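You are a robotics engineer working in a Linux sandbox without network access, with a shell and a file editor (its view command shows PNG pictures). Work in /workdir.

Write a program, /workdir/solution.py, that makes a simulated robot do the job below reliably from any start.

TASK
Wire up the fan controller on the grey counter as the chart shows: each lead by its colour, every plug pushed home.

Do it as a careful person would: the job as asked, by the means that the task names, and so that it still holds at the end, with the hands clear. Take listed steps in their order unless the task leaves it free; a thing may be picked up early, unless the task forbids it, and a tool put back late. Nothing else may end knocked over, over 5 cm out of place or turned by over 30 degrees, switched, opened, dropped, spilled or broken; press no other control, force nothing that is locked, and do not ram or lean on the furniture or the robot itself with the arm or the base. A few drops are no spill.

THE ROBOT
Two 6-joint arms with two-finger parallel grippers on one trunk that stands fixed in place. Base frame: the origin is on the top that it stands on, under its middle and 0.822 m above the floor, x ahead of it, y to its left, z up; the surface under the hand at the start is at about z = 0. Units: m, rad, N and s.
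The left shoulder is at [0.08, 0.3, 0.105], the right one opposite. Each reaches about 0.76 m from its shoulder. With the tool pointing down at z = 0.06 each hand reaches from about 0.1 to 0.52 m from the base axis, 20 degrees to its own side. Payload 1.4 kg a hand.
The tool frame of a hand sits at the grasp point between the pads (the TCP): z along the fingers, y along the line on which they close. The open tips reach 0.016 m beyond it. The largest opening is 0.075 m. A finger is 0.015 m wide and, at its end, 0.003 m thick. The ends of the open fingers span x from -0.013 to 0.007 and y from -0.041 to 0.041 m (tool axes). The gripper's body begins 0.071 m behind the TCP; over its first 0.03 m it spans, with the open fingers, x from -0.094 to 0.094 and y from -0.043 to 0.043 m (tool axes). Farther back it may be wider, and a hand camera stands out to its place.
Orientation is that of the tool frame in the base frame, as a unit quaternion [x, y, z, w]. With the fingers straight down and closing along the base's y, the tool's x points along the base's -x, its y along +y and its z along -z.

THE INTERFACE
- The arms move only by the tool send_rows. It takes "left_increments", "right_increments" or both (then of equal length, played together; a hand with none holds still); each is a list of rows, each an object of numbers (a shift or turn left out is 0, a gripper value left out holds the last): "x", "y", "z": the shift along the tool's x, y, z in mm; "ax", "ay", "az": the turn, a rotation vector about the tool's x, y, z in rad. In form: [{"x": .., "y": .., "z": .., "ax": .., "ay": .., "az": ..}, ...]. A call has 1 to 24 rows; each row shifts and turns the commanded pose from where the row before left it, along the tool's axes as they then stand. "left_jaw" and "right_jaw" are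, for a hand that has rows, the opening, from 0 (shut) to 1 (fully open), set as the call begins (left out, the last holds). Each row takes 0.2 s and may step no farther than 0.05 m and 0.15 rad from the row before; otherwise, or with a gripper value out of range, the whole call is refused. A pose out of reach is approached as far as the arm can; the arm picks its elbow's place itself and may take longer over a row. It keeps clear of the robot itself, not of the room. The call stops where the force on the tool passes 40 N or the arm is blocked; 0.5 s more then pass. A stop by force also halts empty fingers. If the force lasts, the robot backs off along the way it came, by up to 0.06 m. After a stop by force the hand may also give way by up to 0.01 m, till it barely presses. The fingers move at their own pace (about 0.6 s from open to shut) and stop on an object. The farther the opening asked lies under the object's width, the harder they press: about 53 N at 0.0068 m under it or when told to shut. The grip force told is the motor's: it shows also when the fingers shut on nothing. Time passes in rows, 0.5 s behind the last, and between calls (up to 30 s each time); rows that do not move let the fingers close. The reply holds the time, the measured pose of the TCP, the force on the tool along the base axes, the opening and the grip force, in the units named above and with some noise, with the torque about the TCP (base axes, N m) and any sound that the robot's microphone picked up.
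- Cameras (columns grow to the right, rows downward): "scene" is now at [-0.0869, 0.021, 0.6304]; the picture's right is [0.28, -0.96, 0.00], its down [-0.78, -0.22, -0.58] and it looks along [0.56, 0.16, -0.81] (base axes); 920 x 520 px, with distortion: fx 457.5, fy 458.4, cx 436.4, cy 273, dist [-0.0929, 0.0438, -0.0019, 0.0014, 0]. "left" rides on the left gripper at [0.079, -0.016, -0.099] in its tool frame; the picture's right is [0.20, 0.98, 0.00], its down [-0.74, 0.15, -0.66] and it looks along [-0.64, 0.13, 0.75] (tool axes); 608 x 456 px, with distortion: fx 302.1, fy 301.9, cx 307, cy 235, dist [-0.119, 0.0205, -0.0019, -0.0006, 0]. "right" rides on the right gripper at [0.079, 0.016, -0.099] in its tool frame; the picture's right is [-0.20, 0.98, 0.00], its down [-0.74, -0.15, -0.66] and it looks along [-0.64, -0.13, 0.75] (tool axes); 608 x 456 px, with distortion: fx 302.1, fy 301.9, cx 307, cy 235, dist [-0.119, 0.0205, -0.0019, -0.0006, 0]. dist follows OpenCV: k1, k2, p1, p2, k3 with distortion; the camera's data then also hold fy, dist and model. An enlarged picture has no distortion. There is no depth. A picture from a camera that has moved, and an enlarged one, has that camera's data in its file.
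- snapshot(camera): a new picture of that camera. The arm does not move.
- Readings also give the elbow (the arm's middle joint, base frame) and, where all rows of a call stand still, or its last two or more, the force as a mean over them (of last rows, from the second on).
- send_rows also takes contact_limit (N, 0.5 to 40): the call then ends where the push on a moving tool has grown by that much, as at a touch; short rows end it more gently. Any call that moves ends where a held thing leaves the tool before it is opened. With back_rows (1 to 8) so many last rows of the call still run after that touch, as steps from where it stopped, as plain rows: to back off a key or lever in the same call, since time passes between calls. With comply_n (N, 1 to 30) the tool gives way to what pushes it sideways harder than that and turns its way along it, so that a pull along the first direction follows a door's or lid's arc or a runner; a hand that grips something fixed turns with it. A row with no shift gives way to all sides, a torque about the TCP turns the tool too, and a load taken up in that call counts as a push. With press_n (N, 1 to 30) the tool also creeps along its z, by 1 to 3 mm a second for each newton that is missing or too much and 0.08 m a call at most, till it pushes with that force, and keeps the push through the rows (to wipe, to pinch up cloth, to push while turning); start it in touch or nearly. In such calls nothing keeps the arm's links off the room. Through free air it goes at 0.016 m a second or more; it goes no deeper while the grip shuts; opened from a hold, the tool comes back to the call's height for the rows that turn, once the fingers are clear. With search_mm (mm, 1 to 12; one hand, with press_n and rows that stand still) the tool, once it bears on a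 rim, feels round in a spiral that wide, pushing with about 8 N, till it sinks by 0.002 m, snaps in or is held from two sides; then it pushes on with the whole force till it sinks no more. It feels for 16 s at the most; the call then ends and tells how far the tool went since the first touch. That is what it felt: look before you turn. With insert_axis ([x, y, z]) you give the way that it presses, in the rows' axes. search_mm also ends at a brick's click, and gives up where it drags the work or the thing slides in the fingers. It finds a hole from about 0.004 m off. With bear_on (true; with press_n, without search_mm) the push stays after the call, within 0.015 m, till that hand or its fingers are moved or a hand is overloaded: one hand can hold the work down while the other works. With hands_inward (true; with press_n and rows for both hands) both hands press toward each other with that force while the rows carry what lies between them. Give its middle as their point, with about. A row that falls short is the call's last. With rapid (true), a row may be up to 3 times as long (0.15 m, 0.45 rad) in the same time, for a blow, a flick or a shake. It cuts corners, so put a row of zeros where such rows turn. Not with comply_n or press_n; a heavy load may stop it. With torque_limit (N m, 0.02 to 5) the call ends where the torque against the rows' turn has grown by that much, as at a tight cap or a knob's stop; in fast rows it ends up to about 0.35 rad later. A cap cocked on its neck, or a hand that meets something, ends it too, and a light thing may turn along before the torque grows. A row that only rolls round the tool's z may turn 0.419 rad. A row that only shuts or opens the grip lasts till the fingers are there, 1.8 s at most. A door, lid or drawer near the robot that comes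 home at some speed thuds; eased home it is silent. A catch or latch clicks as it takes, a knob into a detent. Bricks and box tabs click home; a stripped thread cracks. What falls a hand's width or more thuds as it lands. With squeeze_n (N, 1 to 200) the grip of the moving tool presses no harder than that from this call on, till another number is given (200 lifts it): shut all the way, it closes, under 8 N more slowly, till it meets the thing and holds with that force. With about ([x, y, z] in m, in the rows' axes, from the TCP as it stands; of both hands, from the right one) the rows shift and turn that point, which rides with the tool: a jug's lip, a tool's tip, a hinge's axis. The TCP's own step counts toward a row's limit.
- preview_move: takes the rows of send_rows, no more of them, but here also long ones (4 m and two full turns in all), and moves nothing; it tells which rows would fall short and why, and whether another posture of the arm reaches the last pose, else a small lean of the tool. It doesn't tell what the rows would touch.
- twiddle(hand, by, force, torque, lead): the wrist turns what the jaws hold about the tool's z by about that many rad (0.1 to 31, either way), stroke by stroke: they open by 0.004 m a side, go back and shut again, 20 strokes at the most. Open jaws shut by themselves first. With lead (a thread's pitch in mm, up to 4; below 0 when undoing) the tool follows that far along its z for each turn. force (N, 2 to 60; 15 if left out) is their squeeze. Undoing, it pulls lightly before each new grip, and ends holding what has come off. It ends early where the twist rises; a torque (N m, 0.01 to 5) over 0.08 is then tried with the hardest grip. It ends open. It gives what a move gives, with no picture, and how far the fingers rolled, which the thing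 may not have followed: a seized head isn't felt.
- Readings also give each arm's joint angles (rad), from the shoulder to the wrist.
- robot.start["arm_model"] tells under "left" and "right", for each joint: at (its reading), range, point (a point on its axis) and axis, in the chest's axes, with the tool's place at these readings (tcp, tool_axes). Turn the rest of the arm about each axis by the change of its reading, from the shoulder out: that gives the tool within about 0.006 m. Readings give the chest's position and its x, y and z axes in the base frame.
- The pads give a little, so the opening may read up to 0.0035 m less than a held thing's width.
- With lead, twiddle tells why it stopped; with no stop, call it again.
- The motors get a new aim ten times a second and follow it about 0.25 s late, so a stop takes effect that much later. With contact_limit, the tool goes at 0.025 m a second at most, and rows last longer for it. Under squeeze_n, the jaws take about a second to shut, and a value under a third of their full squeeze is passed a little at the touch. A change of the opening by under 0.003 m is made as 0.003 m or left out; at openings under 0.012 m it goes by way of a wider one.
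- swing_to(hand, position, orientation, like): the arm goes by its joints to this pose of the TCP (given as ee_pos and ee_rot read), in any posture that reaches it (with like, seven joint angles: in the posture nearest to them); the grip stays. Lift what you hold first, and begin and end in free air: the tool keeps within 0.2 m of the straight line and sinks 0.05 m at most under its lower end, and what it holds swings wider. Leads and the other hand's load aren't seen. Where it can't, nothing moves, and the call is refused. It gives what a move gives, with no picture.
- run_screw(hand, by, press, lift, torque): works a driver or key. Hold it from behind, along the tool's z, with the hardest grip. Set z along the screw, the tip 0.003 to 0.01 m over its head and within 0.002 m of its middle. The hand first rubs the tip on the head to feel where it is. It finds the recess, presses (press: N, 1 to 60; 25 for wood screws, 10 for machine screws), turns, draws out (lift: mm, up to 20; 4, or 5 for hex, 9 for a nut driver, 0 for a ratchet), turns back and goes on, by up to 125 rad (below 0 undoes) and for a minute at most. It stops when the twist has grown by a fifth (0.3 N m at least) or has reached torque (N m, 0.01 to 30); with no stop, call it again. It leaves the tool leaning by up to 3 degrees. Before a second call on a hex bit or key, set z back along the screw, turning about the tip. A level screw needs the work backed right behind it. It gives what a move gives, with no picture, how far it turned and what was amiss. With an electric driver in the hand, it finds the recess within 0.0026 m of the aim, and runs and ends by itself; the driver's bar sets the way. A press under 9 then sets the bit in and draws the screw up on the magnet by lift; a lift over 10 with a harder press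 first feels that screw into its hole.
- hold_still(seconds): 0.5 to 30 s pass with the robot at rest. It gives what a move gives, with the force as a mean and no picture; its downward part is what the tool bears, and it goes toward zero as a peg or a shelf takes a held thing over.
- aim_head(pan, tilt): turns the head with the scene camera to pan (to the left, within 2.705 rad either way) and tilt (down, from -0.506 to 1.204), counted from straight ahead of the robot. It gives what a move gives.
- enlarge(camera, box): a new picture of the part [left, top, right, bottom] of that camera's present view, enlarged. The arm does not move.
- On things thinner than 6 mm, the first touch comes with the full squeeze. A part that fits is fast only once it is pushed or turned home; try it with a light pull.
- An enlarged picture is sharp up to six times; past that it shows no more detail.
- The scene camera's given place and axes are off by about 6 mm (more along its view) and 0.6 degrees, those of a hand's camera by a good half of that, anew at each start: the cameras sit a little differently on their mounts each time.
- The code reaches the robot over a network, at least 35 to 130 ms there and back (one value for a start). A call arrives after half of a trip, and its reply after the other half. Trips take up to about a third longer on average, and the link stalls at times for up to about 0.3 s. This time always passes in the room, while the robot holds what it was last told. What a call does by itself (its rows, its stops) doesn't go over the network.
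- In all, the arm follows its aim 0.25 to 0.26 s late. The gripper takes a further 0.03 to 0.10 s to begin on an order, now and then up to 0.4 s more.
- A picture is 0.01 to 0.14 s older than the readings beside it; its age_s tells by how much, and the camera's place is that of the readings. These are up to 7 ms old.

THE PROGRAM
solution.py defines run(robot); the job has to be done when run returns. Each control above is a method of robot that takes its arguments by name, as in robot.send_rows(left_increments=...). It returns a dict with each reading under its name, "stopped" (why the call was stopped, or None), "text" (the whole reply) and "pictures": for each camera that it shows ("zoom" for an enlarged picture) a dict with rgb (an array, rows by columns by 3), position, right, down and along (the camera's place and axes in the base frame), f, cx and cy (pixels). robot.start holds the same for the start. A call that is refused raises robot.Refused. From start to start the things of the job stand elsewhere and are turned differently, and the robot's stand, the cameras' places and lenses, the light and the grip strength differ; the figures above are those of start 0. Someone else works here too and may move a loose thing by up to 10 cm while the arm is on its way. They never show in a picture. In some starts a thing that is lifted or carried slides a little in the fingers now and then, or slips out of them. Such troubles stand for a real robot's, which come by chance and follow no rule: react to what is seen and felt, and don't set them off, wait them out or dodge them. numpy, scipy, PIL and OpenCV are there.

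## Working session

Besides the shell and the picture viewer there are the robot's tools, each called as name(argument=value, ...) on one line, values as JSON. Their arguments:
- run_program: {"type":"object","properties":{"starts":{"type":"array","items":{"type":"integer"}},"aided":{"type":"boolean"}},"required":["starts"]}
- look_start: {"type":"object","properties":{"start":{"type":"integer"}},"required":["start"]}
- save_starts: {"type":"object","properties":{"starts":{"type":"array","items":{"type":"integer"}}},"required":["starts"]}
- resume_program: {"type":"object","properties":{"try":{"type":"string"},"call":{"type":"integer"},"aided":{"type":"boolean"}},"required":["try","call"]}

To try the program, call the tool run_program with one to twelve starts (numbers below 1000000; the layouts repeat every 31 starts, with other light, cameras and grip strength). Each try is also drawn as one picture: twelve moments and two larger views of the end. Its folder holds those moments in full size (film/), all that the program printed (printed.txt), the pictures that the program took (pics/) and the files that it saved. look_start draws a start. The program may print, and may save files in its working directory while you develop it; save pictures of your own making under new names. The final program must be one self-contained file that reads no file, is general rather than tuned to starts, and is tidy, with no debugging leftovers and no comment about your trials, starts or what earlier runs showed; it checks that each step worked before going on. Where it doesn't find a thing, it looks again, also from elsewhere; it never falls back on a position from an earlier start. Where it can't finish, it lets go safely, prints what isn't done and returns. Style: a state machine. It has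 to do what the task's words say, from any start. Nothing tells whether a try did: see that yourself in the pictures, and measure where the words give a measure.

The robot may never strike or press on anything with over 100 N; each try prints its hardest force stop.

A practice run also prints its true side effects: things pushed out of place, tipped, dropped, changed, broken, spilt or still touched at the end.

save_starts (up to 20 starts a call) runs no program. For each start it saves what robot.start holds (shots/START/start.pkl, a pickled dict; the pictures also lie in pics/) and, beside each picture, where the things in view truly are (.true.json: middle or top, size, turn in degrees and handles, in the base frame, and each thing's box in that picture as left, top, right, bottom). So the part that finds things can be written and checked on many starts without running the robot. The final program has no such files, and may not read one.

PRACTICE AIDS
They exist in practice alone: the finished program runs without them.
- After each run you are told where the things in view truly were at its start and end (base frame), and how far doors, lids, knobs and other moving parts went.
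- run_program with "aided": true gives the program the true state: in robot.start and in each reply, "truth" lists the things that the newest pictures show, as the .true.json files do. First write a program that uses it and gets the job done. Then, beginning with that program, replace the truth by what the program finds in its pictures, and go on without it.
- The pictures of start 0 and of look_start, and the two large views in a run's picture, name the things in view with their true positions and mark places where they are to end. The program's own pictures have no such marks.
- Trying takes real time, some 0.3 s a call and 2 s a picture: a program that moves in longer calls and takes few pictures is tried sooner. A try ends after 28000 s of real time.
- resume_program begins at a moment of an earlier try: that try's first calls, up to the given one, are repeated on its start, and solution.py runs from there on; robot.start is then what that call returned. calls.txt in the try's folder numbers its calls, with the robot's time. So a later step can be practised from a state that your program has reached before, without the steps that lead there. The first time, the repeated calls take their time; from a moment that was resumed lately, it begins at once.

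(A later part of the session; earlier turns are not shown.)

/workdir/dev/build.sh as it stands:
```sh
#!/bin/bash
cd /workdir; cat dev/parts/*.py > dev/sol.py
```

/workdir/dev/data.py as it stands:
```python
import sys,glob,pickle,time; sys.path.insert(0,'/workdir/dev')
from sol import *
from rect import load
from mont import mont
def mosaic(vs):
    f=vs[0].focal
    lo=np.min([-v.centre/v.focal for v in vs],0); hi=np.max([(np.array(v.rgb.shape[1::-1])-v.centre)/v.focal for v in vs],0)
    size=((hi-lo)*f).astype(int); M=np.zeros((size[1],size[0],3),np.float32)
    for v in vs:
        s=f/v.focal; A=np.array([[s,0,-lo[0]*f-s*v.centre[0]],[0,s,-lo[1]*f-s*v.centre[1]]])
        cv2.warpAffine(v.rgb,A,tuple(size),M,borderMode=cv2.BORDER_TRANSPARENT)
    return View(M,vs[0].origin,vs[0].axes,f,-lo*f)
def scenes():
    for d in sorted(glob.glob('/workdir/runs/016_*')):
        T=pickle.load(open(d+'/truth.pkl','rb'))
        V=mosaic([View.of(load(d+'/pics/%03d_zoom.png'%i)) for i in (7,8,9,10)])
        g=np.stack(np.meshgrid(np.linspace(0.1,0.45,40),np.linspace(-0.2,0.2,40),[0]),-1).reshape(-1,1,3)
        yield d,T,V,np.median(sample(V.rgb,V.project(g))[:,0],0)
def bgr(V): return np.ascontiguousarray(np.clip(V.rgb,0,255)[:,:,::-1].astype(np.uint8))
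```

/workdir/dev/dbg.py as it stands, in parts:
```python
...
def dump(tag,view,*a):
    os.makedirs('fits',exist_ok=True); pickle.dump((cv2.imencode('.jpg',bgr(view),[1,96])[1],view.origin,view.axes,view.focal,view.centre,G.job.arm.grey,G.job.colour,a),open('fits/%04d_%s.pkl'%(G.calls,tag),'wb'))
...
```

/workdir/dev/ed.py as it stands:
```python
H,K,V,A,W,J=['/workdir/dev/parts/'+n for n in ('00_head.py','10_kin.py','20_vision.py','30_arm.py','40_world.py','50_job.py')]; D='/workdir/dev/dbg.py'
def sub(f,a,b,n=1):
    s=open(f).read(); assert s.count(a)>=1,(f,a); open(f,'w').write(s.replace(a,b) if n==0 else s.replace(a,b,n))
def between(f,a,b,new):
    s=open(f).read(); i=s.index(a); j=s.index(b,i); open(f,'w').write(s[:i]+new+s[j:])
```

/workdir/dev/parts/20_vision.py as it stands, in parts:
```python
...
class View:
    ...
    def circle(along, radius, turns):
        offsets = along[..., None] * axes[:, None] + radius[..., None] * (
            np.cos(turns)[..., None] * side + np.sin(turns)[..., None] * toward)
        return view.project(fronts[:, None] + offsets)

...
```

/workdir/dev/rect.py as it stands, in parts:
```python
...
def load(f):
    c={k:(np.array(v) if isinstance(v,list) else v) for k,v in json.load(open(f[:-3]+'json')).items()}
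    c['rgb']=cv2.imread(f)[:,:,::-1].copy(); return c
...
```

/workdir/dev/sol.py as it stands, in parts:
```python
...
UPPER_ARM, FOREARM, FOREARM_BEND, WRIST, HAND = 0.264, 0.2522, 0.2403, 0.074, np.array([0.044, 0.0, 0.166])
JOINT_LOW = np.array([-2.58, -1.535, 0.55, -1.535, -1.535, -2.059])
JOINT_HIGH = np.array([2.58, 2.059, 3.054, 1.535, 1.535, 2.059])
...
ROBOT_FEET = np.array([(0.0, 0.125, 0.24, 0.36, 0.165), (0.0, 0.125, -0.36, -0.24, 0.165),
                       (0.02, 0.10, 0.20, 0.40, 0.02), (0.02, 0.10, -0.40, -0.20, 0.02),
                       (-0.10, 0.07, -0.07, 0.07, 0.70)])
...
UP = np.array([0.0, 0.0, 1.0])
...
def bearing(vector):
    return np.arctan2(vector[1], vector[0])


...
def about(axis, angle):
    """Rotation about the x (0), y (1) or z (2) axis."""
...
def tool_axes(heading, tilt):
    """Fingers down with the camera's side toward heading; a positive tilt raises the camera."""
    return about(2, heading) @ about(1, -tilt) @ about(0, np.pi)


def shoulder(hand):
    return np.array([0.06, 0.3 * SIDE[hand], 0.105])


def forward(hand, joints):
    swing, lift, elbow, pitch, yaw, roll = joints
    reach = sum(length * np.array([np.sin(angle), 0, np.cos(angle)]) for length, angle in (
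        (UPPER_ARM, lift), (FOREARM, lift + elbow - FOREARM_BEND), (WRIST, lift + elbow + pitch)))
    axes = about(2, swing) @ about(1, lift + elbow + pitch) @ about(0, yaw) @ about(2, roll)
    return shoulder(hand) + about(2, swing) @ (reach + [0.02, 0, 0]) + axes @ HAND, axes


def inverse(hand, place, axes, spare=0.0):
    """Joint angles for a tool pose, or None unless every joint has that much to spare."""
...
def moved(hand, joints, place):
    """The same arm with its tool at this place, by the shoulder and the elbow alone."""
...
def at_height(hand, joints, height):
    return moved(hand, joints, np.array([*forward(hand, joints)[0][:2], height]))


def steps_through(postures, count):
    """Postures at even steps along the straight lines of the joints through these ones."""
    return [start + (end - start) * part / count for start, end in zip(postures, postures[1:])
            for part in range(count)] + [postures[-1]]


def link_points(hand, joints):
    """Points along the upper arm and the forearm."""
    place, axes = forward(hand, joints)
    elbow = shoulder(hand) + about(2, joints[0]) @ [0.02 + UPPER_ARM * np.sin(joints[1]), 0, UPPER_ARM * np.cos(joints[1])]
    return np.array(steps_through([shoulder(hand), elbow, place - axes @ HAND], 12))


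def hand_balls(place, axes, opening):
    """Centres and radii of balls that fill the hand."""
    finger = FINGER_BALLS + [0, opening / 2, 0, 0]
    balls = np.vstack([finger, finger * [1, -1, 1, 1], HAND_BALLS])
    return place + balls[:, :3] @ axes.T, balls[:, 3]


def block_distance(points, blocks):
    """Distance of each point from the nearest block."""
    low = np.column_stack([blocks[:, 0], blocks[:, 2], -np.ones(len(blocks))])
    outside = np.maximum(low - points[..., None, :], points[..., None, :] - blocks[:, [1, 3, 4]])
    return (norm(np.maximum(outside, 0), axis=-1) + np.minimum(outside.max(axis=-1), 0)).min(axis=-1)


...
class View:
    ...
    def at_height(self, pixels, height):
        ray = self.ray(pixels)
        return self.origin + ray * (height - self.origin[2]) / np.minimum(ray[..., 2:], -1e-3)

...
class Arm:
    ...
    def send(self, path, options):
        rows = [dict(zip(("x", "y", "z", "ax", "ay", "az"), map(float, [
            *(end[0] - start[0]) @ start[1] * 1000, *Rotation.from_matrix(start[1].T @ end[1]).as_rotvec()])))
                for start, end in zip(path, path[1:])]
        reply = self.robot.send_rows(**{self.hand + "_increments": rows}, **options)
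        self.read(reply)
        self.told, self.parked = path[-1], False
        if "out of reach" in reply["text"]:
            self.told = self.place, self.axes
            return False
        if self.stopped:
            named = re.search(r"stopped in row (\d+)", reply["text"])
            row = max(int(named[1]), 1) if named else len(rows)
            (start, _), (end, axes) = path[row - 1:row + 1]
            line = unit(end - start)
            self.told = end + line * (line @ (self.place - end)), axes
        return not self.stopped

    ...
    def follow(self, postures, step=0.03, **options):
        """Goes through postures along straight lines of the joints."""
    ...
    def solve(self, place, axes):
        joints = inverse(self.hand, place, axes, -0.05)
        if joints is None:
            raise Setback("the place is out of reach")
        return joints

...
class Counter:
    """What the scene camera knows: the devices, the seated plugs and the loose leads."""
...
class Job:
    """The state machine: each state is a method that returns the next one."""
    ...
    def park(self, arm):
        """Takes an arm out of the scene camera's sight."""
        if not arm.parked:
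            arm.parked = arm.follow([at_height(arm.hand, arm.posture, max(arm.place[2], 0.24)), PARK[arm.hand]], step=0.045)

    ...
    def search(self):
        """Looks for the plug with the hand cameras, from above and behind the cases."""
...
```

View /workdir/view/m0.png

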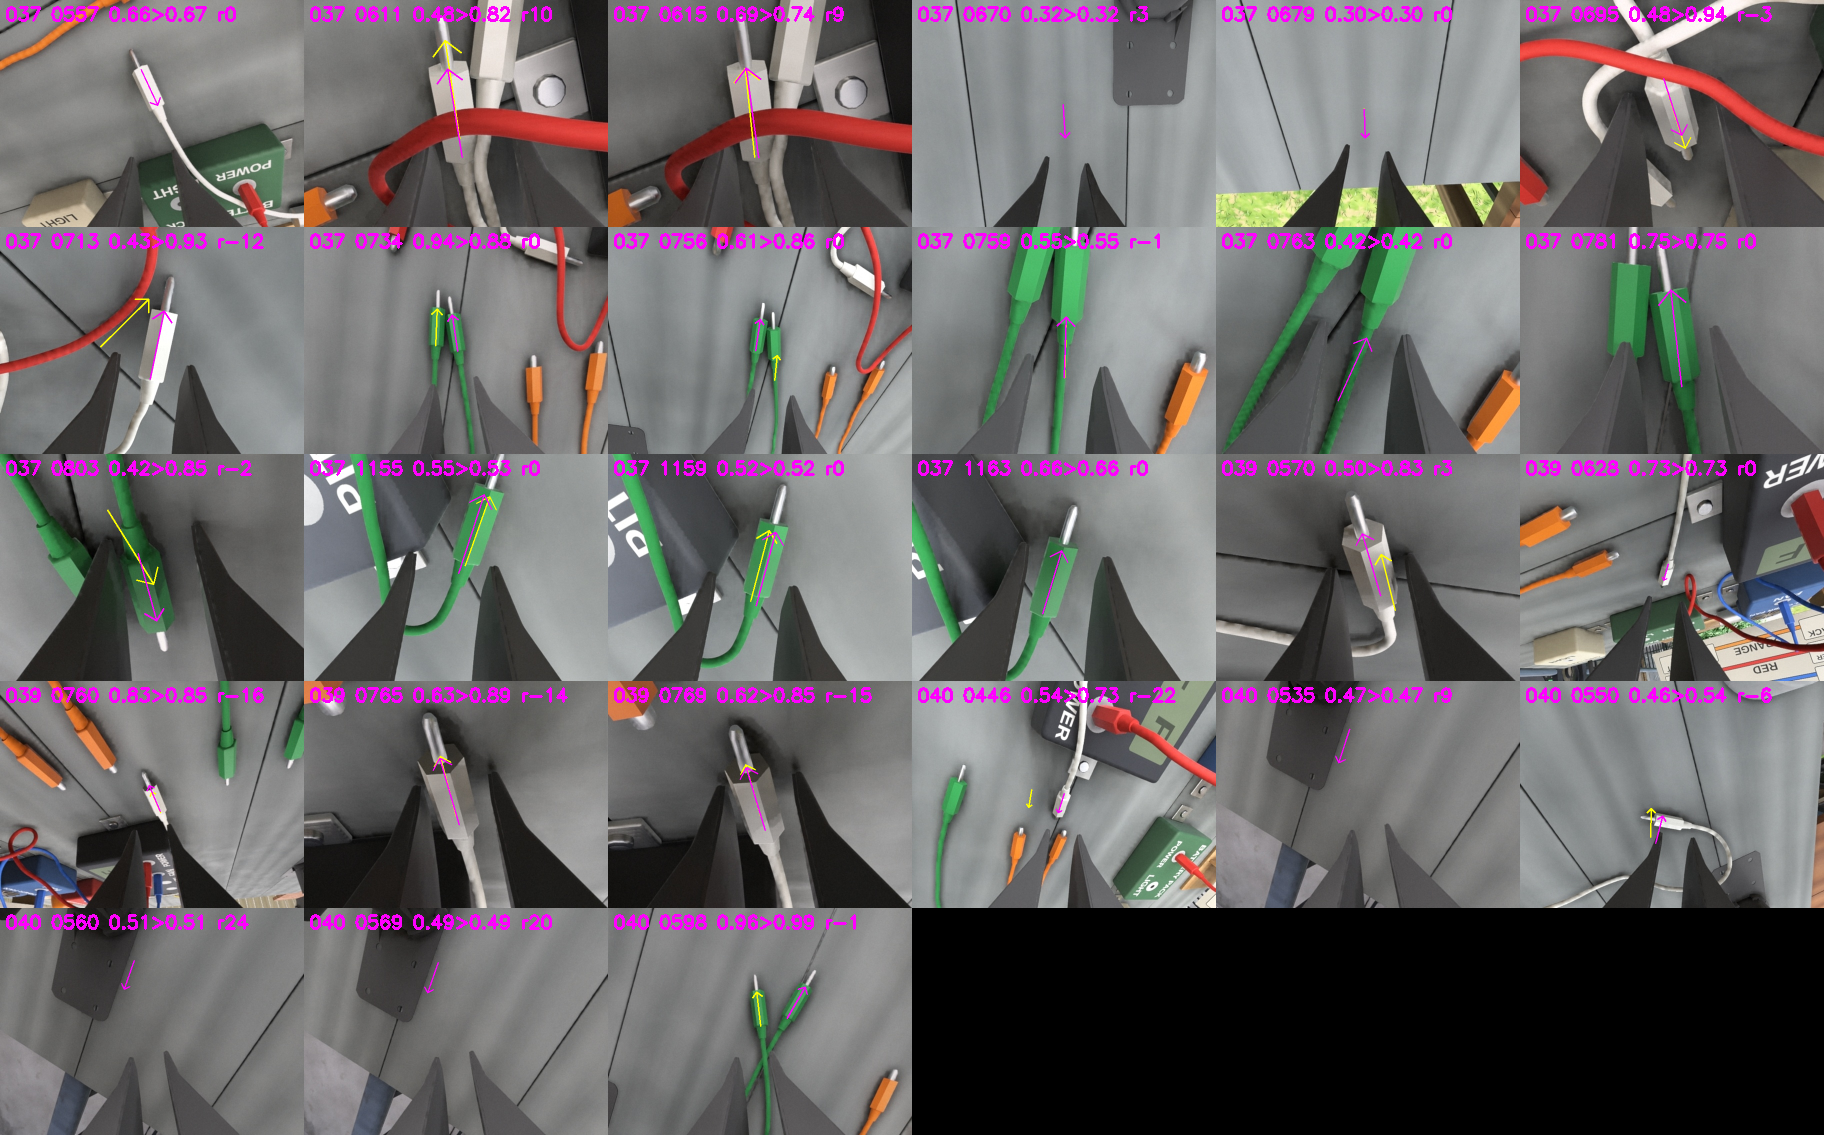

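```bash
cd /workdir && cat > solution.py <<'E'
import sys; sys.path.insert(0,'/workdir/dev')
from sol import *
import pickle
def run(robot):
    job=Job(robot); arm=job.arms['left']; job.park(job.arms['right'])
    arm.follow([arm.solve(np.array([0.25,0.15,0.12]),tool_axes(2.0,0.1))],opening=0.02)
    rng=np.random.default_rng(0); out=[]
    while len(out)<420:
        p=np.array([rng.uniform(0.06,0.28),rng.uniform(-0.2,0.56),0.015]); ax=tool_axes(rng.uniform(-np.pi,np.pi),rng.uniform(-0.55,0.62))
        q=inverse('left',p,ax,0.07)
        if q is None or inverse('left',p+0.04*UP,ax,0.07) is None: continue
        c,r=hand_balls(p,ax,0.02); room=(block_distance(c,ROBOT_FEET)-r).min()
        if room<-0.008 or room>0.09: continue
        way=[arm.told]+[forward('left',j) for j in steps_through([at_height('left',arm.posture,0.14),at_height('left',q,0.14)],10)]+[(p+0.04*UP,ax),(p,ax)]
        rows=[dict(zip(("x","y","z","ax","ay","az"),map(float,[*(e[0]-s[0])@s[1]*1000,*Rotation.from_matrix(s[1].T@e[1]).as_rotvec()]))) for s,e in zip(way,way[1:])]
        try: t=robot.preview_move(left_increments=rows)['text']
        except robot.Refused as e: t='REF '+str(e)
        out.append((p,ax,q,room,t))
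    pickle.dump(out,open('probe.pkl','wb'))
E
```

```text
(no output)
```

run_program(starts=[0])

```text
start 0: the program ran to its end; ended at 31 s after 422 calls; force stops 0; side effects: none; picture: runs/041_start0/film.png
truly, at the start (base frame, m): yellow lead middle [0.345, 0.491, 0.002]; yellow plug middle [0.366, 0.359, 0.006], turned -162.0 degrees; yellow plug middle [0.408, 0.373, 0.006], turned 18.0 degrees; green lead middle [0.235, -0.189, 0.002]; green plug middle [0.204, -0.059, 0.006], turned -176.0 degrees; green plug middle [0.248, -0.056, 0.006], turned 4.0 degrees; white lead middle [0.417, -0.247, 0.002]; white plug middle [0.403, -0.115, 0.006], turned 176.0 degrees; white plug middle [0.447, -0.118, 0.006], turned -4.0 degrees; blue lead middle [0.207, 0.465, 0.002]; blue plug middle [0.186, 0.335, 0.006], turned -180.0 degrees; blue plug middle [0.23, 0.336, 0.006], turned -180.0 degrees; red lead middle [0.262, 0.169, 0.002]; red plug middle [0.234, 0.041, 0.006], turned 178.0 degrees; red plug middle [0.278, 0.039, 0.006], turned 143.0 degrees; orange lead middle [0.355, -0.226, 0.002]
truly, at the end (base frame, m): yellow lead middle [0.345, 0.491, 0.002]; yellow plug middle [0.366, 0.359, 0.006], turned -162.0 degrees; yellow plug middle [0.408, 0.373, 0.006], turned 18.0 degrees; green lead middle [0.235, -0.189, 0.002]; green plug middle [0.204, -0.059, 0.006], turned -176.0 degrees; green plug middle [0.248, -0.056, 0.006], turned 4.0 degrees; white lead middle [0.417, -0.247, 0.002]; white plug middle [0.403, -0.115, 0.006], turned 176.0 degrees; white plug middle [0.447, -0.118, 0.006], turned -4.0 degrees; blue lead middle [0.207, 0.465, 0.002]; blue plug middle [0.186, 0.335, 0.006], turned -180.0 degrees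; blue plug middle [0.23, 0.336, 0.006], turned -180.0 degrees; red lead middle [0.262, 0.169, 0.002]; red plug middle [0.234, 0.041, 0.006], turned 178.0 degrees; red plug middle [0.278, 0.039, 0.006], turned 143.0 degrees; orange lead middle [0.355, -0.226, 0.002]
```

```bash
cd /workdir && cat > /tmp/q5.py <<'E'
import sys; sys.path.insert(0,'/workdir/dev')
from fits import *
import collections
R=pickle.load(open('runs/041_start0/probe.pkl','rb'))
print(collections.Counter(re.sub(r'[\d.]+','#',r[4])[:170] for r in R).most_common(8))
rows=[]
for p,ax,q,room,t in R:
    c,r=hand_balls(p,ax,0.02); w=p-ax@HAND
    bad='body' in t; m=re.search(r'row (\d+)',t)
    rows.append((bad,room*1000,(block_distance(c,ROBOT_FEET[:1])-r).min()*1000,(block_distance(c,ROBOT_FEET[2:3])-r).min()*1000,(block_distance(c,ROBOT_FEET[4:])-r).min()*1000,norm((w-shoulder('left'))[:2])*1000,norm(w[:2])*1000,*(p[:2]*1000),np.degrees(bearing(ax[:,0])),np.degrees(np.arcsin(ax[2,0])),int(m[1]) if m else 0,*q))
rows=np.array(rows); np.set_printoptions(precision=1,suppress=True,linewidth=200,threshold=100000)
b=rows[rows[:,0]>0]; print(len(b)); print(b[np.argsort(-b[:,1])][:45,1:].round(1))
for lo in range(-10,90,10):
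    s=rows[(rows[:,1]>=lo)&(rows[:,1]<lo+10)]; print(lo,len(s),s[:,0].sum())
E
python /tmp/q5.py
```

```text
[('every row is in reach', 286), ("left hand would fall short: row #, #, #, # (row #: the arm would meet the robot's body; short by # m and # rad; another posture of the arm reaches the last pose)", 28), ("left hand would fall short: row #, #, #, #, #, # (row #: the arm would meet the robot's body; short by # m and # rad; another posture of the arm reaches the last pose)", 23), ("left hand would fall short: row #, #, #, #, # (row #: the arm would meet the robot's body; short by # m and # rad; another posture of the arm reaches the last pose)", 22), ("left hand would fall short: row #, #, # (row #: the arm would meet the robot's body; short by # m and # rad; another posture of the arm reaches the last pose)", 13), ("left hand would fall short: row #, #, #, #, #, #, # (row #: the arm would meet the robot's body; short by # m and # rad; another posture of the arm reaches the last pose)", 10), ("left hand would fall short: row #, #, # (row #: the arm would meet the robot's body; short by # m and # rad; no clear posture reaches the last pose from here; it does wit", 8), ("left hand would fall short: row #, # (row #: the arm would meet the robot's body; short by # m and # rad; no clear posture reaches the last pose from here; it does with t", 6)]
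129
[[  88.9   88.9  121.9  270.   206.9  426.1  254.8  353.8  115.6   -7.7   11.     0.2   -0.2    2.4    0.9    0.1    1.3]
 [  85.1   85.1  105.6  355.2  216.4  500.2  247.5  424.8  -39.1   -0.2    9.     0.8   -0.1    2.4    0.9   -0.    -1.7]
 [  83.4   83.4  119.8  188.9  220.2  329.9  245.   318.3   96.8   26.8    9.    -0.4    0.1    2.4    0.9   -0.4    1. ]
 [  81.2   81.2   81.5  373.6  207.   505.3  167.8  476.7  -23.5  -14.9    9.     1.    -0.1    2.4    0.9   -0.3   -1.7]
 [  80.5   80.5  133.6  191.9  205.5  367.8  257.8  248.4   71.2  -18.5   10.    -0.2   -0.2    2.4    0.9    0.3    1.7]
 [  79.1   80.4   79.1  367.9  209.9  503.2  166.9  476.   156.3   -7.5   10.     0.9   -0.2    2.4    0.9    0.1    1.3]
 [  78.7  103.8   78.7  393.8  229.4  512.    90.6  503.    -3.9   29.7   11.     2.     0.1    2.4    0.9    0.5   -1. ]
 [  75.9   75.9  117.4  191.6  193.5  350.3  243.2  280.4   96.1   -4.2    9.    -0.3   -0.2    2.5    0.9    0.1    1.2]
 [  75.7   75.7  106.5  242.6  219.5  485.2  243.2  295.8  -90.5   31.1    9.     0.6    0.1    2.4    1.     0.4   -0.9]
 [  74.5   74.5  128.2  192.1  223.9  447.9  248.9  271.9 -110.2   14.6    9.     0.2   -0.     2.4    0.9    0.2   -1. ]
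 [  73.2   91.5   73.2  381.7  200.1  506.    81.7  494.5 -177.    -8.     9.     1.4   -0.2    2.4    0.9    0.1    1.3]
 [  73.1   73.1   78.7  368.1  219.1  518.6   77.6  496.8  -25.2    1.6    9.     1.7   -0.1    2.4    0.9    0.    -1. ]
 [  73.    73.   115.8  229.   200.8  458.9  242.1  337.1  -86.2    3.9    8.     0.5   -0.2    2.4    0.9    0.1   -1.2]
 [  70.9   70.9   97.6  262.   207.2  482.3  250.   333.2  -74.2   19.9    9.     0.7   -0.     2.4    0.9    0.3   -1.2]
 [  70.6   86.8   70.6  381.2  223.6  516.    87.5  499.   168.7   25.5    9.     0.9    0.1    2.4    0.9   -0.4    1.1]
 [  69.7   69.7  109.8  140.2  184.9  373.8  233.6  223.2  -99.9    5.9    9.    -0.1   -0.2    2.5    0.9    0.1   -1.5]
 [  69.4   69.4   86.8  286.   218.2  509.7  205.8  429.4  -76.9   -0.6    9.     0.9   -0.1    2.4    0.9   -0.    -0.9]
 [  68.5   71.    68.5  348.8  228.6  487.8  157.7  463.3  153.8   25.9    9.     0.5    0.1    2.4    1.    -0.4    0.9]
 [  68.5   90.8   68.5  383.6  204.4  507.7  177.   483.9   -9.7   29.7   10.     1.6   -0.     2.5    0.8    0.5   -1.4]
 [  67.9   67.9   85.   314.7  202.6  453.1  186.9  464.8  125.    21.9   10.     0.4   -0.1    2.5    0.8   -0.4    1.4]
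 [  67.8   67.8   98.3   92.8  193.7  318.1  239.5  223.2 -123.7  -18.     9.    -0.5   -0.2    2.5    0.9   -0.3   -1.4]
 [  67.5   67.5  112.3  202.3  192.4  367.3  252.9  257.3  104.2  -18.9   10.    -0.2   -0.3    2.5    0.8    0.3    1.1]
 [  66.    66.    91.7  101.6  191.9  342.1  231.8  229.  -131.7   -9.4    9.    -0.3   -0.2    2.5    0.9   -0.2   -1.2]
 [  64.3   64.3   79.5  279.7  199.2  488.7  192.4  446.   -75.1  -13.6   10.     0.9   -0.2    2.5    0.8   -0.2   -1. ]
 [  63.9   63.9   79.    78.2  193.2  269.1  180.   134.5   56.3  -30.6    9.    -0.7   -0.2    2.5    0.8    0.5    1.4]
 [  61.7   61.7  124.7  232.8  240.3  374.3  241.3  317.3  121.3   19.3   10.    -0.3    0.1    2.3    1.    -0.2    0.7]
 [  61.6   77.4   61.6  372.5  209.   503.3  105.8  478.2  -14.8   19.9    8.     1.8   -0.     2.4    0.9    0.3   -1. ]
 [  60.8   60.8   90.3  123.7  197.7  305.7  215.   184.3   45.5  -22.4    9.    -0.5   -0.2    2.4    1.     0.4    1.8]
 [  58.6   58.6   80.    74.1  187.5  328.2  187.2  143.5 -118.4   20.1    9.    -0.4   -0.2    2.5    0.8    0.3   -1.4]
 [  57.8   57.8   90.8  113.5  176.   325.9  233.5  261.1 -111.   -23.6    8.    -0.4   -0.3    2.5    0.9   -0.4   -1.6]
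 [  57.8   57.8  107.3  132.   214.1  380.8  246.5  239.9 -132.9   -2.5    9.    -0.2   -0.1    2.4    0.9   -0.    -1. ]
 [  57.    57.   105.2  192.3  210.6  419.9  274.3  329.7 -121.9  -17.9   10.     0.1   -0.2    2.4    0.7   -0.2   -0.9]
 [  56.8   56.8  104.3  186.4  209.3  327.4  225.1  305.5  104.7   19.6    9.    -0.4   -0.     2.4    1.    -0.3    0.8]
 [  56.7   56.7   58.4  346.7  238.9  534.5  121.2  470.6 -159.    11.9    8.     1.     0.1    2.3    1.    -0.1    0.6]
 [  56.6   56.6   95.8  273.   229.   513.6  217.3  416.7  -92.5    1.3   10.     0.8   -0.1    2.3    0.9    0.    -0.7]
 [  56.5   56.5   61.2  339.9  186.   485.7  159.2  456.7  143.8  -17.1    9.     1.    -0.2    2.5    1.     0.3    1.7]
 [  56.    56.   114.8  256.8  186.9  416.3  250.5  325.9  -58.2  -10.1    8.     0.2   -0.2    2.5    1.    -0.2   -1.9]
 [  55.4   55.4   94.8  200.6  183.7  411.8  250.4  365.5 -107.7  -25.8   10.     0.2   -0.3    2.5    0.7   -0.4   -1. ]
 [  55.2   55.2   95.9  285.8  186.8  454.3  255.7  348.9  -53.3    6.1    9.     0.6   -0.2    2.5    0.9    0.1   -1.7]
 [  54.5   54.5   70.3  102.7  201.9  246.1  238.9  267.1   69.5   31.9    9.    -0.8    0.     2.5    0.9   -0.5    1. ]
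 [  53.    71.    53.   362.5  205.3  506.2  149.2  460.6  -22.2   27.7    8.     1.7    0.     2.5    0.9    0.4   -1. ]
 [  52.9   52.9   92.8   86.6  179.3  321.4  216.3  210.9 -114.7   -8.     8.    -0.4   -0.3    2.5    0.9   -0.1   -1.5]
 [  51.    51.   118.9  219.4  211.   366.6  239.5  306.5  115.8    5.5    9.    -0.2   -0.1    2.4    0.9   -0.1    0.9]
 [  50.3   50.3   93.9  246.5  176.   425.8  217.5  378.6  -66.7  -21.     8.     0.4   -0.3    2.5    0.9   -0.4   -1.6]
 [  48.3   48.3   64.2  337.1  184.6  483.   139.4  475.7  134.    -5.9    9.     1.    -0.2    2.5    0.9    0.1    1.8]]
-10 33 16.0
0 53 18.0
10 45 13.0
20 48 14.0
30 51 14.0
40 43 10.0
50 40 16.0
60 34 13.0
70 36 10.0
80 37 5.0
```

```bash
cd /workdir && cat > /tmp/q6.py <<'E'
import sys; sys.path.insert(0,'/workdir/dev')
from fits import *
R=pickle.load(open('runs/041_start0/probe.pkl','rb'))
print([r[4] for r in R if 'body' in r[4]][:3])
q0=inverse('left',np.array([0.25,0.15,0.12]),tool_axes(2.0,0.1))
X=[]
for p,ax,q,room,t in R:
    if t.startswith('REF'): continue
    way=[forward('left',j) for j in steps_through([at_height('left',q0,0.14),at_height('left',q,0.14)],10)]+[(p+0.04*UP,ax),(p,ax)]
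    m=re.search(r'short: row ([\d, ]+)',t); bad=[int(x) for x in m[1].replace(',',' ').split()] if m else []
    if m and 'body' not in t: continue
    for i,(pp,aa) in enumerate(way,1):
        j=inverse('left',pp,aa,-0.5)
        if j is None or (bad and i>bad[0] and i not in bad): continue
        if bad and i>bad[0] and i<13: continue
        c,r=hand_balls(pp,aa,0.02); L=link_points('left',j)
        X.append([i in bad,i,*j,j[1]+j[2],j[2]+j[3],pp[2],norm((pp-aa@HAND-shoulder('left'))[:2]),norm(pp-aa@HAND-shoulder('left')),(norm(c[:,None]-L[:13],axis=-1).min(axis=1)-r).min(),(block_distance(c,ROBOT_FEET)-r).min()])
X=np.array(X); names='bad row swing lift elbow pitch yaw roll l+e e+p z wr wd dup room'.split()
y=X[:,0]>0; print(len(X),y.sum())
for k in range(2,X.shape[1]):
    best=max(((((X[:,k]*s>t*s)==y).mean(),s,t) for t in np.quantile(X[:,k],np.linspace(0,1,200)) for s in (1,-1)))
    print(names[k],np.round(best,3))
im=np.full((700,1400,3),255,np.uint8)
for x in X[np.argsort(y)]:
    c=(0,0,255) if x[0] else (0,160,0)
    cv2.circle(im,(int(350+x[3]*300),int(700-(x[4]-1.2)*380)),2,c,-1); cv2.circle(im,(int(700+x[5]*400),int(700-(x[4]-1.2)*380)),2,c,-1)
cv2.imwrite('view/m0.png',im)
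E
python /tmp/q6.py
```

```text
["left hand would fall short: row 10, 11, 12 (row 10: the arm would meet the robot's body; short by 0.025 m and 0.052 rad; another posture of the arm reaches the last pose)", "left hand would fall short: row 9, 10, 11, 12 (row 9: the arm would meet the robot's body; short by 0.023 m and 0.07 rad; another posture of the arm reaches the last pose)", "left hand would fall short: row 6, 7, 8, 9, 10, 11, 12 (row 6: the arm would meet the robot's body; short by 0.012 m and 0.035 rad; another posture of the arm reaches the last pose)"]
4880 156
swing [0.97 1.   2.19]
lift [0.97 1.   0.96]
elbow [0.97 1.   2.73]
pitch [0.97 1.   1.46]
yaw [0.97 1.   0.58]
roll [0.97 1.   1.97]
l+e [0.97 1.   2.57]
e+p [0.97 1.   3.71]
z [ 0.97 -1.    0.01]
wr [ 0.97 -1.    0.1 ]
wd [ 0.97 -1.    0.14]
dup [ 0.97 -1.    0.03]
room [0.97 1.   0.16]
```

View /workdir/view/m0.png

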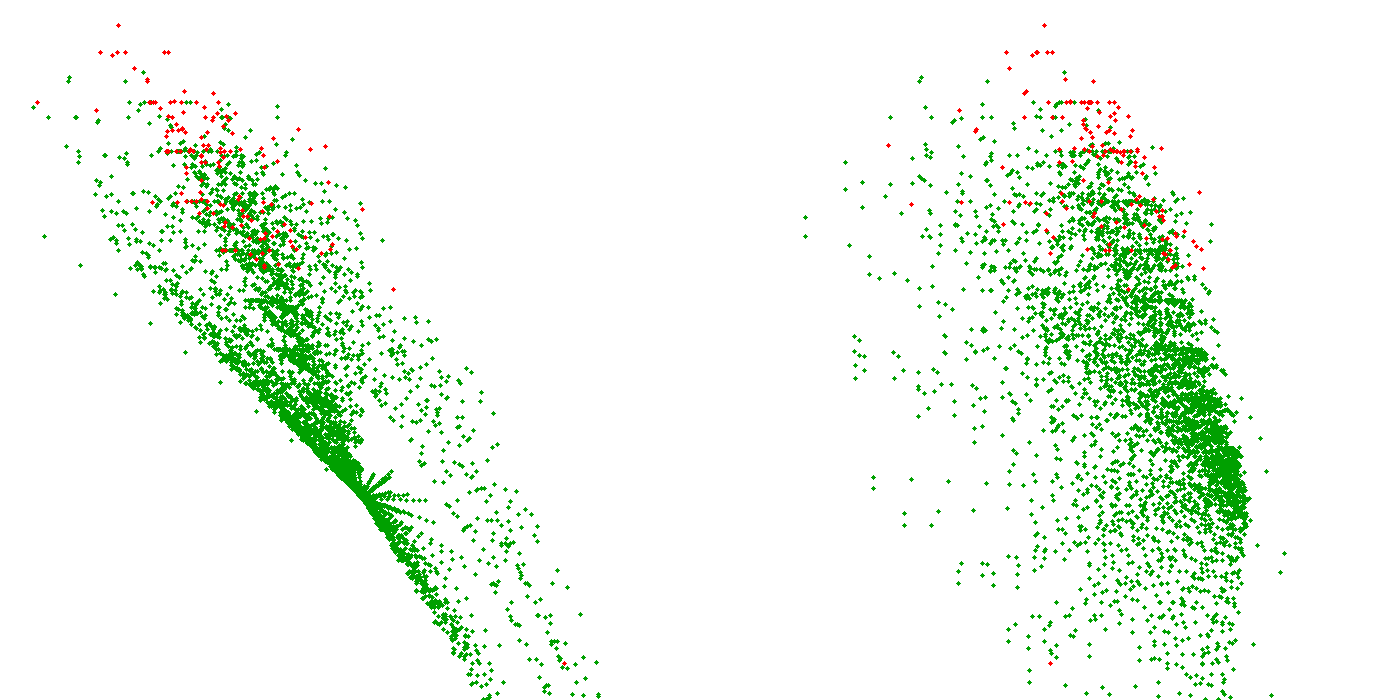

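```bash
cd /workdir && sed -i 's/enumerate(way,1)/enumerate(way)/; s/if bad and i>bad\[0\] and i<13: continue/if bad and i>bad[0]: continue/' /tmp/q6.py && cat >> /tmp/q6.py <<'E'
np.set_printoptions(precision=2,suppress=True,linewidth=200,threshold=100000)
print(names); b=X[y]; print(b[np.argsort(b[:,4])][:25]); 
im=np.full((700,1400,3),255,np.uint8)
for x in X[np.argsort(y)]:
    c=(0,0,255) if x[0] else (0,160,0)
    cv2.circle(im,(int(x[13]*3000),int(700-x[14]*3000)),2,c,-1); cv2.circle(im,(int(700+x[11]*2000),int(700-abs(x[7])*330)),2,c,-1)
cv2.imwrite('view/m0.png',im)
E
python /tmp/q6.py | cut -c1-150
```

```text
["left hand would fall short: row 10, 11, 12 (row 10: the arm would meet the robot's body; short by 0.025 m and 0.052 rad; another posture of the arm 
4975 122
swing [0.97 1.   2.19]
lift [0.97 1.   0.96]
elbow [0.98 1.   2.81]
pitch [0.97 1.   1.46]
yaw [0.97 1.   0.58]
roll [0.97 1.   1.97]
l+e [0.97 1.   2.57]
e+p [0.98 1.   3.77]
z [ 0.98 -1.   -0.  ]
wr [ 0.98 -1.    0.1 ]
wd [ 0.98 -1.    0.12]
dup [ 0.98 -1.    0.02]
room [ 0.98 -1.   -0.04]
['bad', 'row', 'swing', 'lift', 'elbow', 'pitch', 'yaw', 'roll', 'l+e', 'e+p', 'z', 'wr', 'wd', 'dup', 'room']
[[ 1.   11.   -0.1   0.15  2.11  1.26  0.22 -0.5   2.26  3.37  0.06  0.26  0.27  0.11  0.05]
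 [ 1.   11.    1.66  0.22  2.13  1.3   0.31 -0.51  2.35  3.43  0.06  0.26  0.27  0.1   0.05]
 [ 1.   11.   -0.76 -0.12  2.21  0.95  0.    0.04  2.09  3.16  0.06  0.24  0.27  0.1   0.01]
 [ 1.   11.   -1.31 -0.07  2.25  1.06 -0.25  1.18  2.18  3.31  0.06  0.23  0.25  0.17  0.01]
 [ 1.   11.    1.97  0.02  2.28  1.09  0.46 -1.04  2.31  3.37  0.06  0.23  0.24  0.16  0.09]
 [ 1.   11.    0.17 -0.23  2.29  1.04  0.13  1.29  2.06  3.33  0.06  0.21  0.24  0.16  0.09]
 [ 1.   10.    0.89 -0.19  2.4   1.25 -0.06  0.09  2.21  3.65  0.05  0.18  0.2   0.03 -0.01]
 [ 1.   11.    1.74 -0.07  2.4   1.25  0.31 -0.57  2.34  3.65  0.06  0.19  0.2   0.08  0.02]
 [ 1.    6.   -0.77 -0.35  2.46  1.14  0.03 -0.06  2.11  3.6   0.04  0.16  0.19  0.02 -0.02]
 [ 1.    6.   -0.76 -0.35  2.47  1.15  0.02 -0.02  2.12  3.62  0.04  0.16  0.19  0.02 -0.03]
 [ 1.    8.    1.01 -0.34  2.47  1.13 -0.02  0.12  2.13  3.6   0.04  0.16  0.19  0.02 -0.02]
 [ 1.    6.   -0.14 -0.29  2.47  1.19  0.09 -0.1   2.18  3.66  0.04  0.16  0.19  0.02 -0.02]
 [ 1.   10.   -1.81 -0.07  2.47  0.98 -0.25  0.78  2.4   3.46  0.01  0.19  0.2   0.11  0.  ]
 [ 1.   11.    1.55 -0.53  2.47  1.09 -0.13 -0.84  1.94  3.56  0.06  0.15  0.19  0.09 -0.  ]
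 [ 1.   11.   -1.16 -0.54  2.47  1.24  0.3   1.68  1.94  3.71  0.06  0.13  0.18  0.1   0.02]
 [ 1.    6.    0.6  -0.38  2.48  1.13  0.01 -0.02  2.1   3.61  0.04  0.16  0.19  0.02 -0.03]
 [ 1.    7.   -0.55 -0.32  2.49  1.14  0.02 -0.01  2.17  3.63  0.04  0.16  0.18  0.02 -0.03]
 [ 1.   11.    1.83 -0.54  2.49  1.18 -0.04 -1.29  1.95  3.67  0.06  0.13  0.18  0.09  0.03]
 [ 1.    7.    0.28 -0.21  2.49  1.23  0.05  0.01  2.28  3.73  0.04  0.16  0.18  0.01 -0.02]
 [ 1.    6.   -0.2  -0.41  2.5   1.12  0.01 -0.06  2.09  3.62  0.04  0.15  0.18  0.01 -0.03]
 [ 1.    7.    0.36 -0.23  2.5   1.22 -0.1   0.28  2.27  3.72  0.04  0.16  0.18  0.02 -0.03]
 [ 1.   11.   -1.85 -0.58  2.51  1.21  0.04  1.61  1.93  3.72  0.06  0.13  0.17  0.09  0.01]
 [ 1.   11.    1.75 -0.53  2.51  1.16  0.08 -1.72  1.98  3.66  0.06  0.14  0.18  0.1   0.02]
 [ 1.    6.   -0.94 -0.51  2.51  0.95 -0.09 -0.14  2.01  3.47  0.04  0.15  0.19  0.02 -0.05]
 [ 1.    6.   -0.21 -0.52  2.51  0.94 -0.    0.19  1.99  3.45  0.04  0.15  0.19  0.03 -0.05]]
```

View /workdir/view/m0.png

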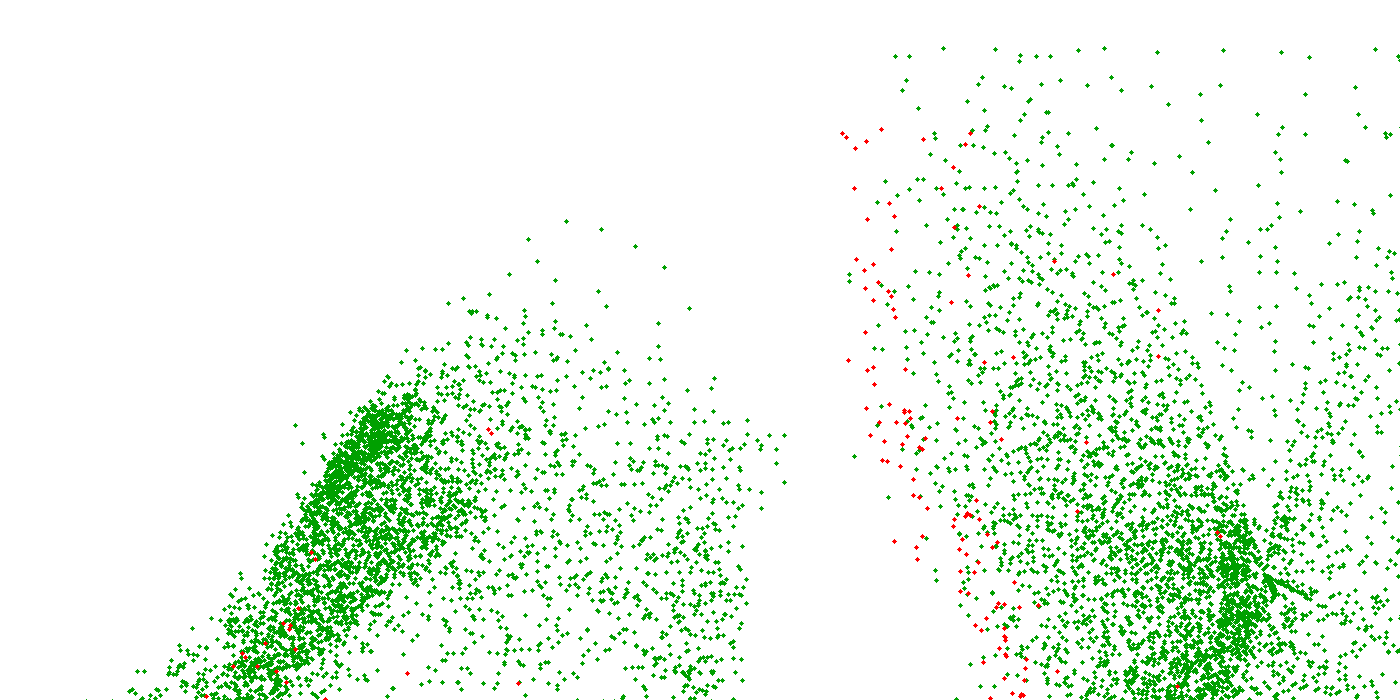

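```bash
cd /workdir && python - <<'E'
import sys; sys.path.insert(0,'dev')
from ed import *
between(K,'def moved(hand, joints, place):','def at_height(hand','''def moved(hand, joints, place):
    """The same arm with its tool at this place; the hand keeps its slant as far as the wrist allows."""
    def posture(main):
        return np.clip([*main, joints[1:4].sum() - main[1] - main[2], *joints[4:]], JOINT_LOW + 0.06, JOINT_HIGH - 0.06)

    main = joints[:3]
    for _ in range(8):
        here, *nudged = (forward(hand, posture(main - 1e-5 * step))[0] for step in np.eye(4, 3, -1))
        step = np.linalg.lstsq((here - nudged).T / 1e-5, place - here, rcond=0.03)[0]
        main = posture(main + np.clip(step, -0.3, 0.3))[:3]
    return posture(main)


''')
E
sh dev/build.sh; cat > /tmp/q7.py <<'E'
import sys; sys.path.insert(0,'/workdir/dev')
from fits import *
rng=np.random.default_rng(0); E=[]
while len(E)<1500:
    p=np.array([rng.uniform(0.06,0.55),rng.uniform(-0.3,0.56),0.015]); ax=tool_axes(rng.uniform(-np.pi,np.pi),rng.uniform(-0.7,0.62))
    q=inverse('left',p,ax,0.07)
    if q is None: continue
    c,r=hand_balls(p,ax,0.02)
    if (block_distance(c,ROBOT_FEET)-r).min()<0: continue
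    h=rng.choice([0.08,0.14,0.2,0.24]); j=at_height('left',q,h); pp,aa=forward('left',j); E.append((norm(pp-[*p[:2],h]),h,norm((p-shoulder('left'))[:2]),np.degrees(Rotation.from_matrix(ax.T@aa).magnitude()),*j))
E=np.array(E); print((E[:,0]>0.005).sum()); print(E[np.argsort(-E[:,0])][:12]); print(np.percentile(E[:,3],[50,90,99,100]))
E
python /tmp/q7.py
```

```text
118
[[ 0.25  0.24  0.49  0.    0.18  1.14  0.61  1.21  0.19  0.79]
 [ 0.25  0.24  0.52  0.   -0.86  1.14  0.61  1.16 -0.51 -1.12]
 [ 0.23  0.24  0.59  0.   -0.79  1.13  0.61  0.77  0.03  0.04]
 [ 0.22  0.2   0.57  0.   -0.47  1.18  0.61  0.85  0.44  0.67]
 [ 0.21  0.24  0.5   0.   -0.27  1.06  0.61  1.18 -0.09 -0.3 ]
 [ 0.21  0.2   0.51  0.   -1.35  1.14  0.61  1.09  0.05  0.17]
 [ 0.21  0.2   0.57  0.   -1.17  1.17  0.61  0.85  0.38  0.58]
 [ 0.2   0.2   0.52  0.    0.42  1.12  0.61  1.08  0.23  0.59]
 [ 0.2   0.24  0.49  0.    0.    1.03  0.61  1.43 -0.06 -0.69]
 [ 0.2   0.24  0.5   0.   -1.05  1.02  0.61  1.41 -0.14 -0.96]
 [ 0.2   0.24  0.5   0.    0.39  1.02  0.61  1.25  0.38  0.97]
 [ 0.19  0.2   0.53  0.   -1.33  1.1   0.61  1.04  0.03  0.07]]
[ 1.39 23.51 40.52 55.06]
```

run_program(starts=[0])

```text
start 0: the program ran to its end; ended at 30 s after 422 calls; force stops 0; side effects: none; picture: runs/042_start0/film.png
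truly, at the start (base frame, m): yellow lead middle [0.345, 0.491, 0.002]; yellow plug middle [0.366, 0.359, 0.006], turned -162.0 degrees; yellow plug middle [0.408, 0.373, 0.006], turned 18.0 degrees; green lead middle [0.235, -0.189, 0.002]; green plug middle [0.204, -0.059, 0.006], turned -176.0 degrees; green plug middle [0.248, -0.056, 0.006], turned 4.0 degrees; white lead middle [0.417, -0.247, 0.002]; white plug middle [0.403, -0.115, 0.006], turned 176.0 degrees; white plug middle [0.447, -0.118, 0.006], turned -4.0 degrees; blue lead middle [0.207, 0.465, 0.002]; blue plug middle [0.186, 0.335, 0.006], turned -180.0 degrees; blue plug middle [0.23, 0.336, 0.006], turned -180.0 degrees; red lead middle [0.262, 0.169, 0.002]; red plug middle [0.234, 0.041, 0.006], turned 178.0 degrees; red plug middle [0.278, 0.039, 0.006], turned 143.0 degrees; orange lead middle [0.355, -0.226, 0.002]
truly, at the end (base frame, m): yellow lead middle [0.345, 0.491, 0.002]; yellow plug middle [0.366, 0.359, 0.006], turned -162.0 degrees; yellow plug middle [0.408, 0.373, 0.006], turned 18.0 degrees; green lead middle [0.235, -0.189, 0.002]; green plug middle [0.204, -0.059, 0.006], turned -176.0 degrees; green plug middle [0.248, -0.056, 0.006], turned 4.0 degrees; white lead middle [0.417, -0.247, 0.002]; white plug middle [0.403, -0.115, 0.006], turned 176.0 degrees; white plug middle [0.447, -0.118, 0.006], turned -4.0 degrees; blue lead middle [0.207, 0.465, 0.002]; blue plug middle [0.186, 0.335, 0.006], turned -180.0 degrees; blue plug middle [0.23, 0.336, 0.006], turned -180.0 degrees; red lead middle [0.262, 0.169, 0.002]; red plug middle [0.234, 0.041, 0.006], turned 178.0 degrees; red plug middle [0.278, 0.039, 0.006], turned 143.0 degrees; orange lead middle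 [0.355, -0.226, 0.002]
```

```bash
cd /workdir && python /tmp/q6.py >/dev/null; sed -i 's/041_start0/042_start0/' /tmp/q6.py; python /tmp/q6.py | cut -c1-150 | tail -42; python - <<'E'
import sys; sys.path.insert(0,'dev')
from ed import *
between(K,'def moved(hand, joints, place):','def at_height(hand','''def moved(hand, joints, place):
    """The same arm with its tool at this place, if it can get there; the hand swings outward no more than it must."""
    yaw, roll = np.clip(joints, JOINT_LOW + 0.06, JOINT_HIGH - 0.06)[4:]
    wrist, out = about(0, yaw) @ about(2, roll), (place - shoulder(hand))[:2]
    swing = bearing(out) - np.arcsin(np.clip((wrist @ HAND)[1] / norm(out), -1, 1))
    for slant in joints[1:4].sum() - np.arange(0, 1.6, 0.04):
        if (found := inverse(hand, place, about(2, swing) @ about(1, slant) @ wrist, 0.05)) is not None:
            return found
    return joints


''')
E
sh dev/build.sh; python /tmp/q7.py
```

```text
["left hand would fall short: row 12, 13 (row 12: the arm would meet the robot's body; short by 0.014 m and 0.087 rad; no clear posture reaches the la
5381 6
swing [1.   1.   2.19]
lift [1.   1.   1.08]
elbow [1.  1.  2.8]
pitch [1.   1.   1.48]
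yaw [1.   1.   0.58]
roll [1.   1.   1.97]
l+e [1.   1.   2.57]
e+p [1.   1.   3.87]
z [1.   1.   0.17]
wr [1.   1.   0.53]
wd [1.   1.   0.53]
dup [1.   1.   0.26]
room [1.   1.   0.18]
['bad', 'row', 'swing', 'lift', 'elbow', 'pitch', 'yaw', 'roll', 'l+e', 'e+p', 'z', 'wr', 'wd', 'dup', 'room']
[[ 1.   12.    1.69 -0.29  2.63  1.01  0.26 -0.87  2.35  3.64  0.01  0.15  0.16  0.08 -0.01]
 [ 1.   12.   -1.69 -0.13  2.65  0.9  -0.5   1.04  2.52  3.55  0.01  0.16  0.16  0.1   0.01]
 [ 1.   12.    2.19 -0.08  2.66  0.98  0.46 -0.79  2.57  3.64  0.01  0.15  0.15  0.08 -0.  ]
 [ 1.   12.    0.94 -0.47  2.66  0.47  0.15  0.29  2.19  3.13  0.01  0.17  0.19  0.07 -0.  ]
 [ 1.   12.   -1.66 -0.61  2.68  1.08  0.04  1.7   2.07  3.76  0.01  0.11  0.14  0.07  0.  ]
 [ 1.   12.    0.92 -0.61  2.7   0.69  0.27  0.6   2.09  3.38  0.01  0.14  0.16  0.06 -0.01]]
22
[[ 0.23  0.24  0.13  0.    1.65 -0.32  2.58  0.97  0.11 -0.95]
 [ 0.23  0.24  0.16  0.   -1.36 -0.49  2.69  0.92 -0.21  1.64]
 [ 0.23  0.24  0.14  0.    0.01 -0.46  2.62  0.98  0.01 -1.49]
 [ 0.23  0.24  0.12  0.   -1.31 -0.61  2.66  0.99  0.21  1.15]
 [ 0.23  0.24  0.14  0.   -1.11 -0.58  2.67  0.92 -0.43 -1.25]
 [ 0.23  0.24  0.13  0.   -0.48 -0.04  2.55  1.    0.37 -0.75]
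 [ 0.23  0.24  0.16  0.    1.86 -0.49  2.65  0.96  0.08 -1.79]
 [ 0.23  0.24  0.13  0.    0.55 -0.44  2.59  1.11 -0.35 -1.91]
 [ 0.23  0.24  0.14  0.    0.68 -0.48  2.62  0.99  0.45  1.54]
 [ 0.23  0.24  0.15  0.   -1.76 -0.5   2.71  0.94 -0.26  1.51]
 [ 0.23  0.24  0.16  0.    1.42 -0.34  2.53  1.03  0.35  1.8 ]
 [ 0.22  0.24  0.13  0.    1.6  -0.5   2.64  1.07  0.48  1.7 ]]
[ 2.29 22.92 38.96 55.  ]
```

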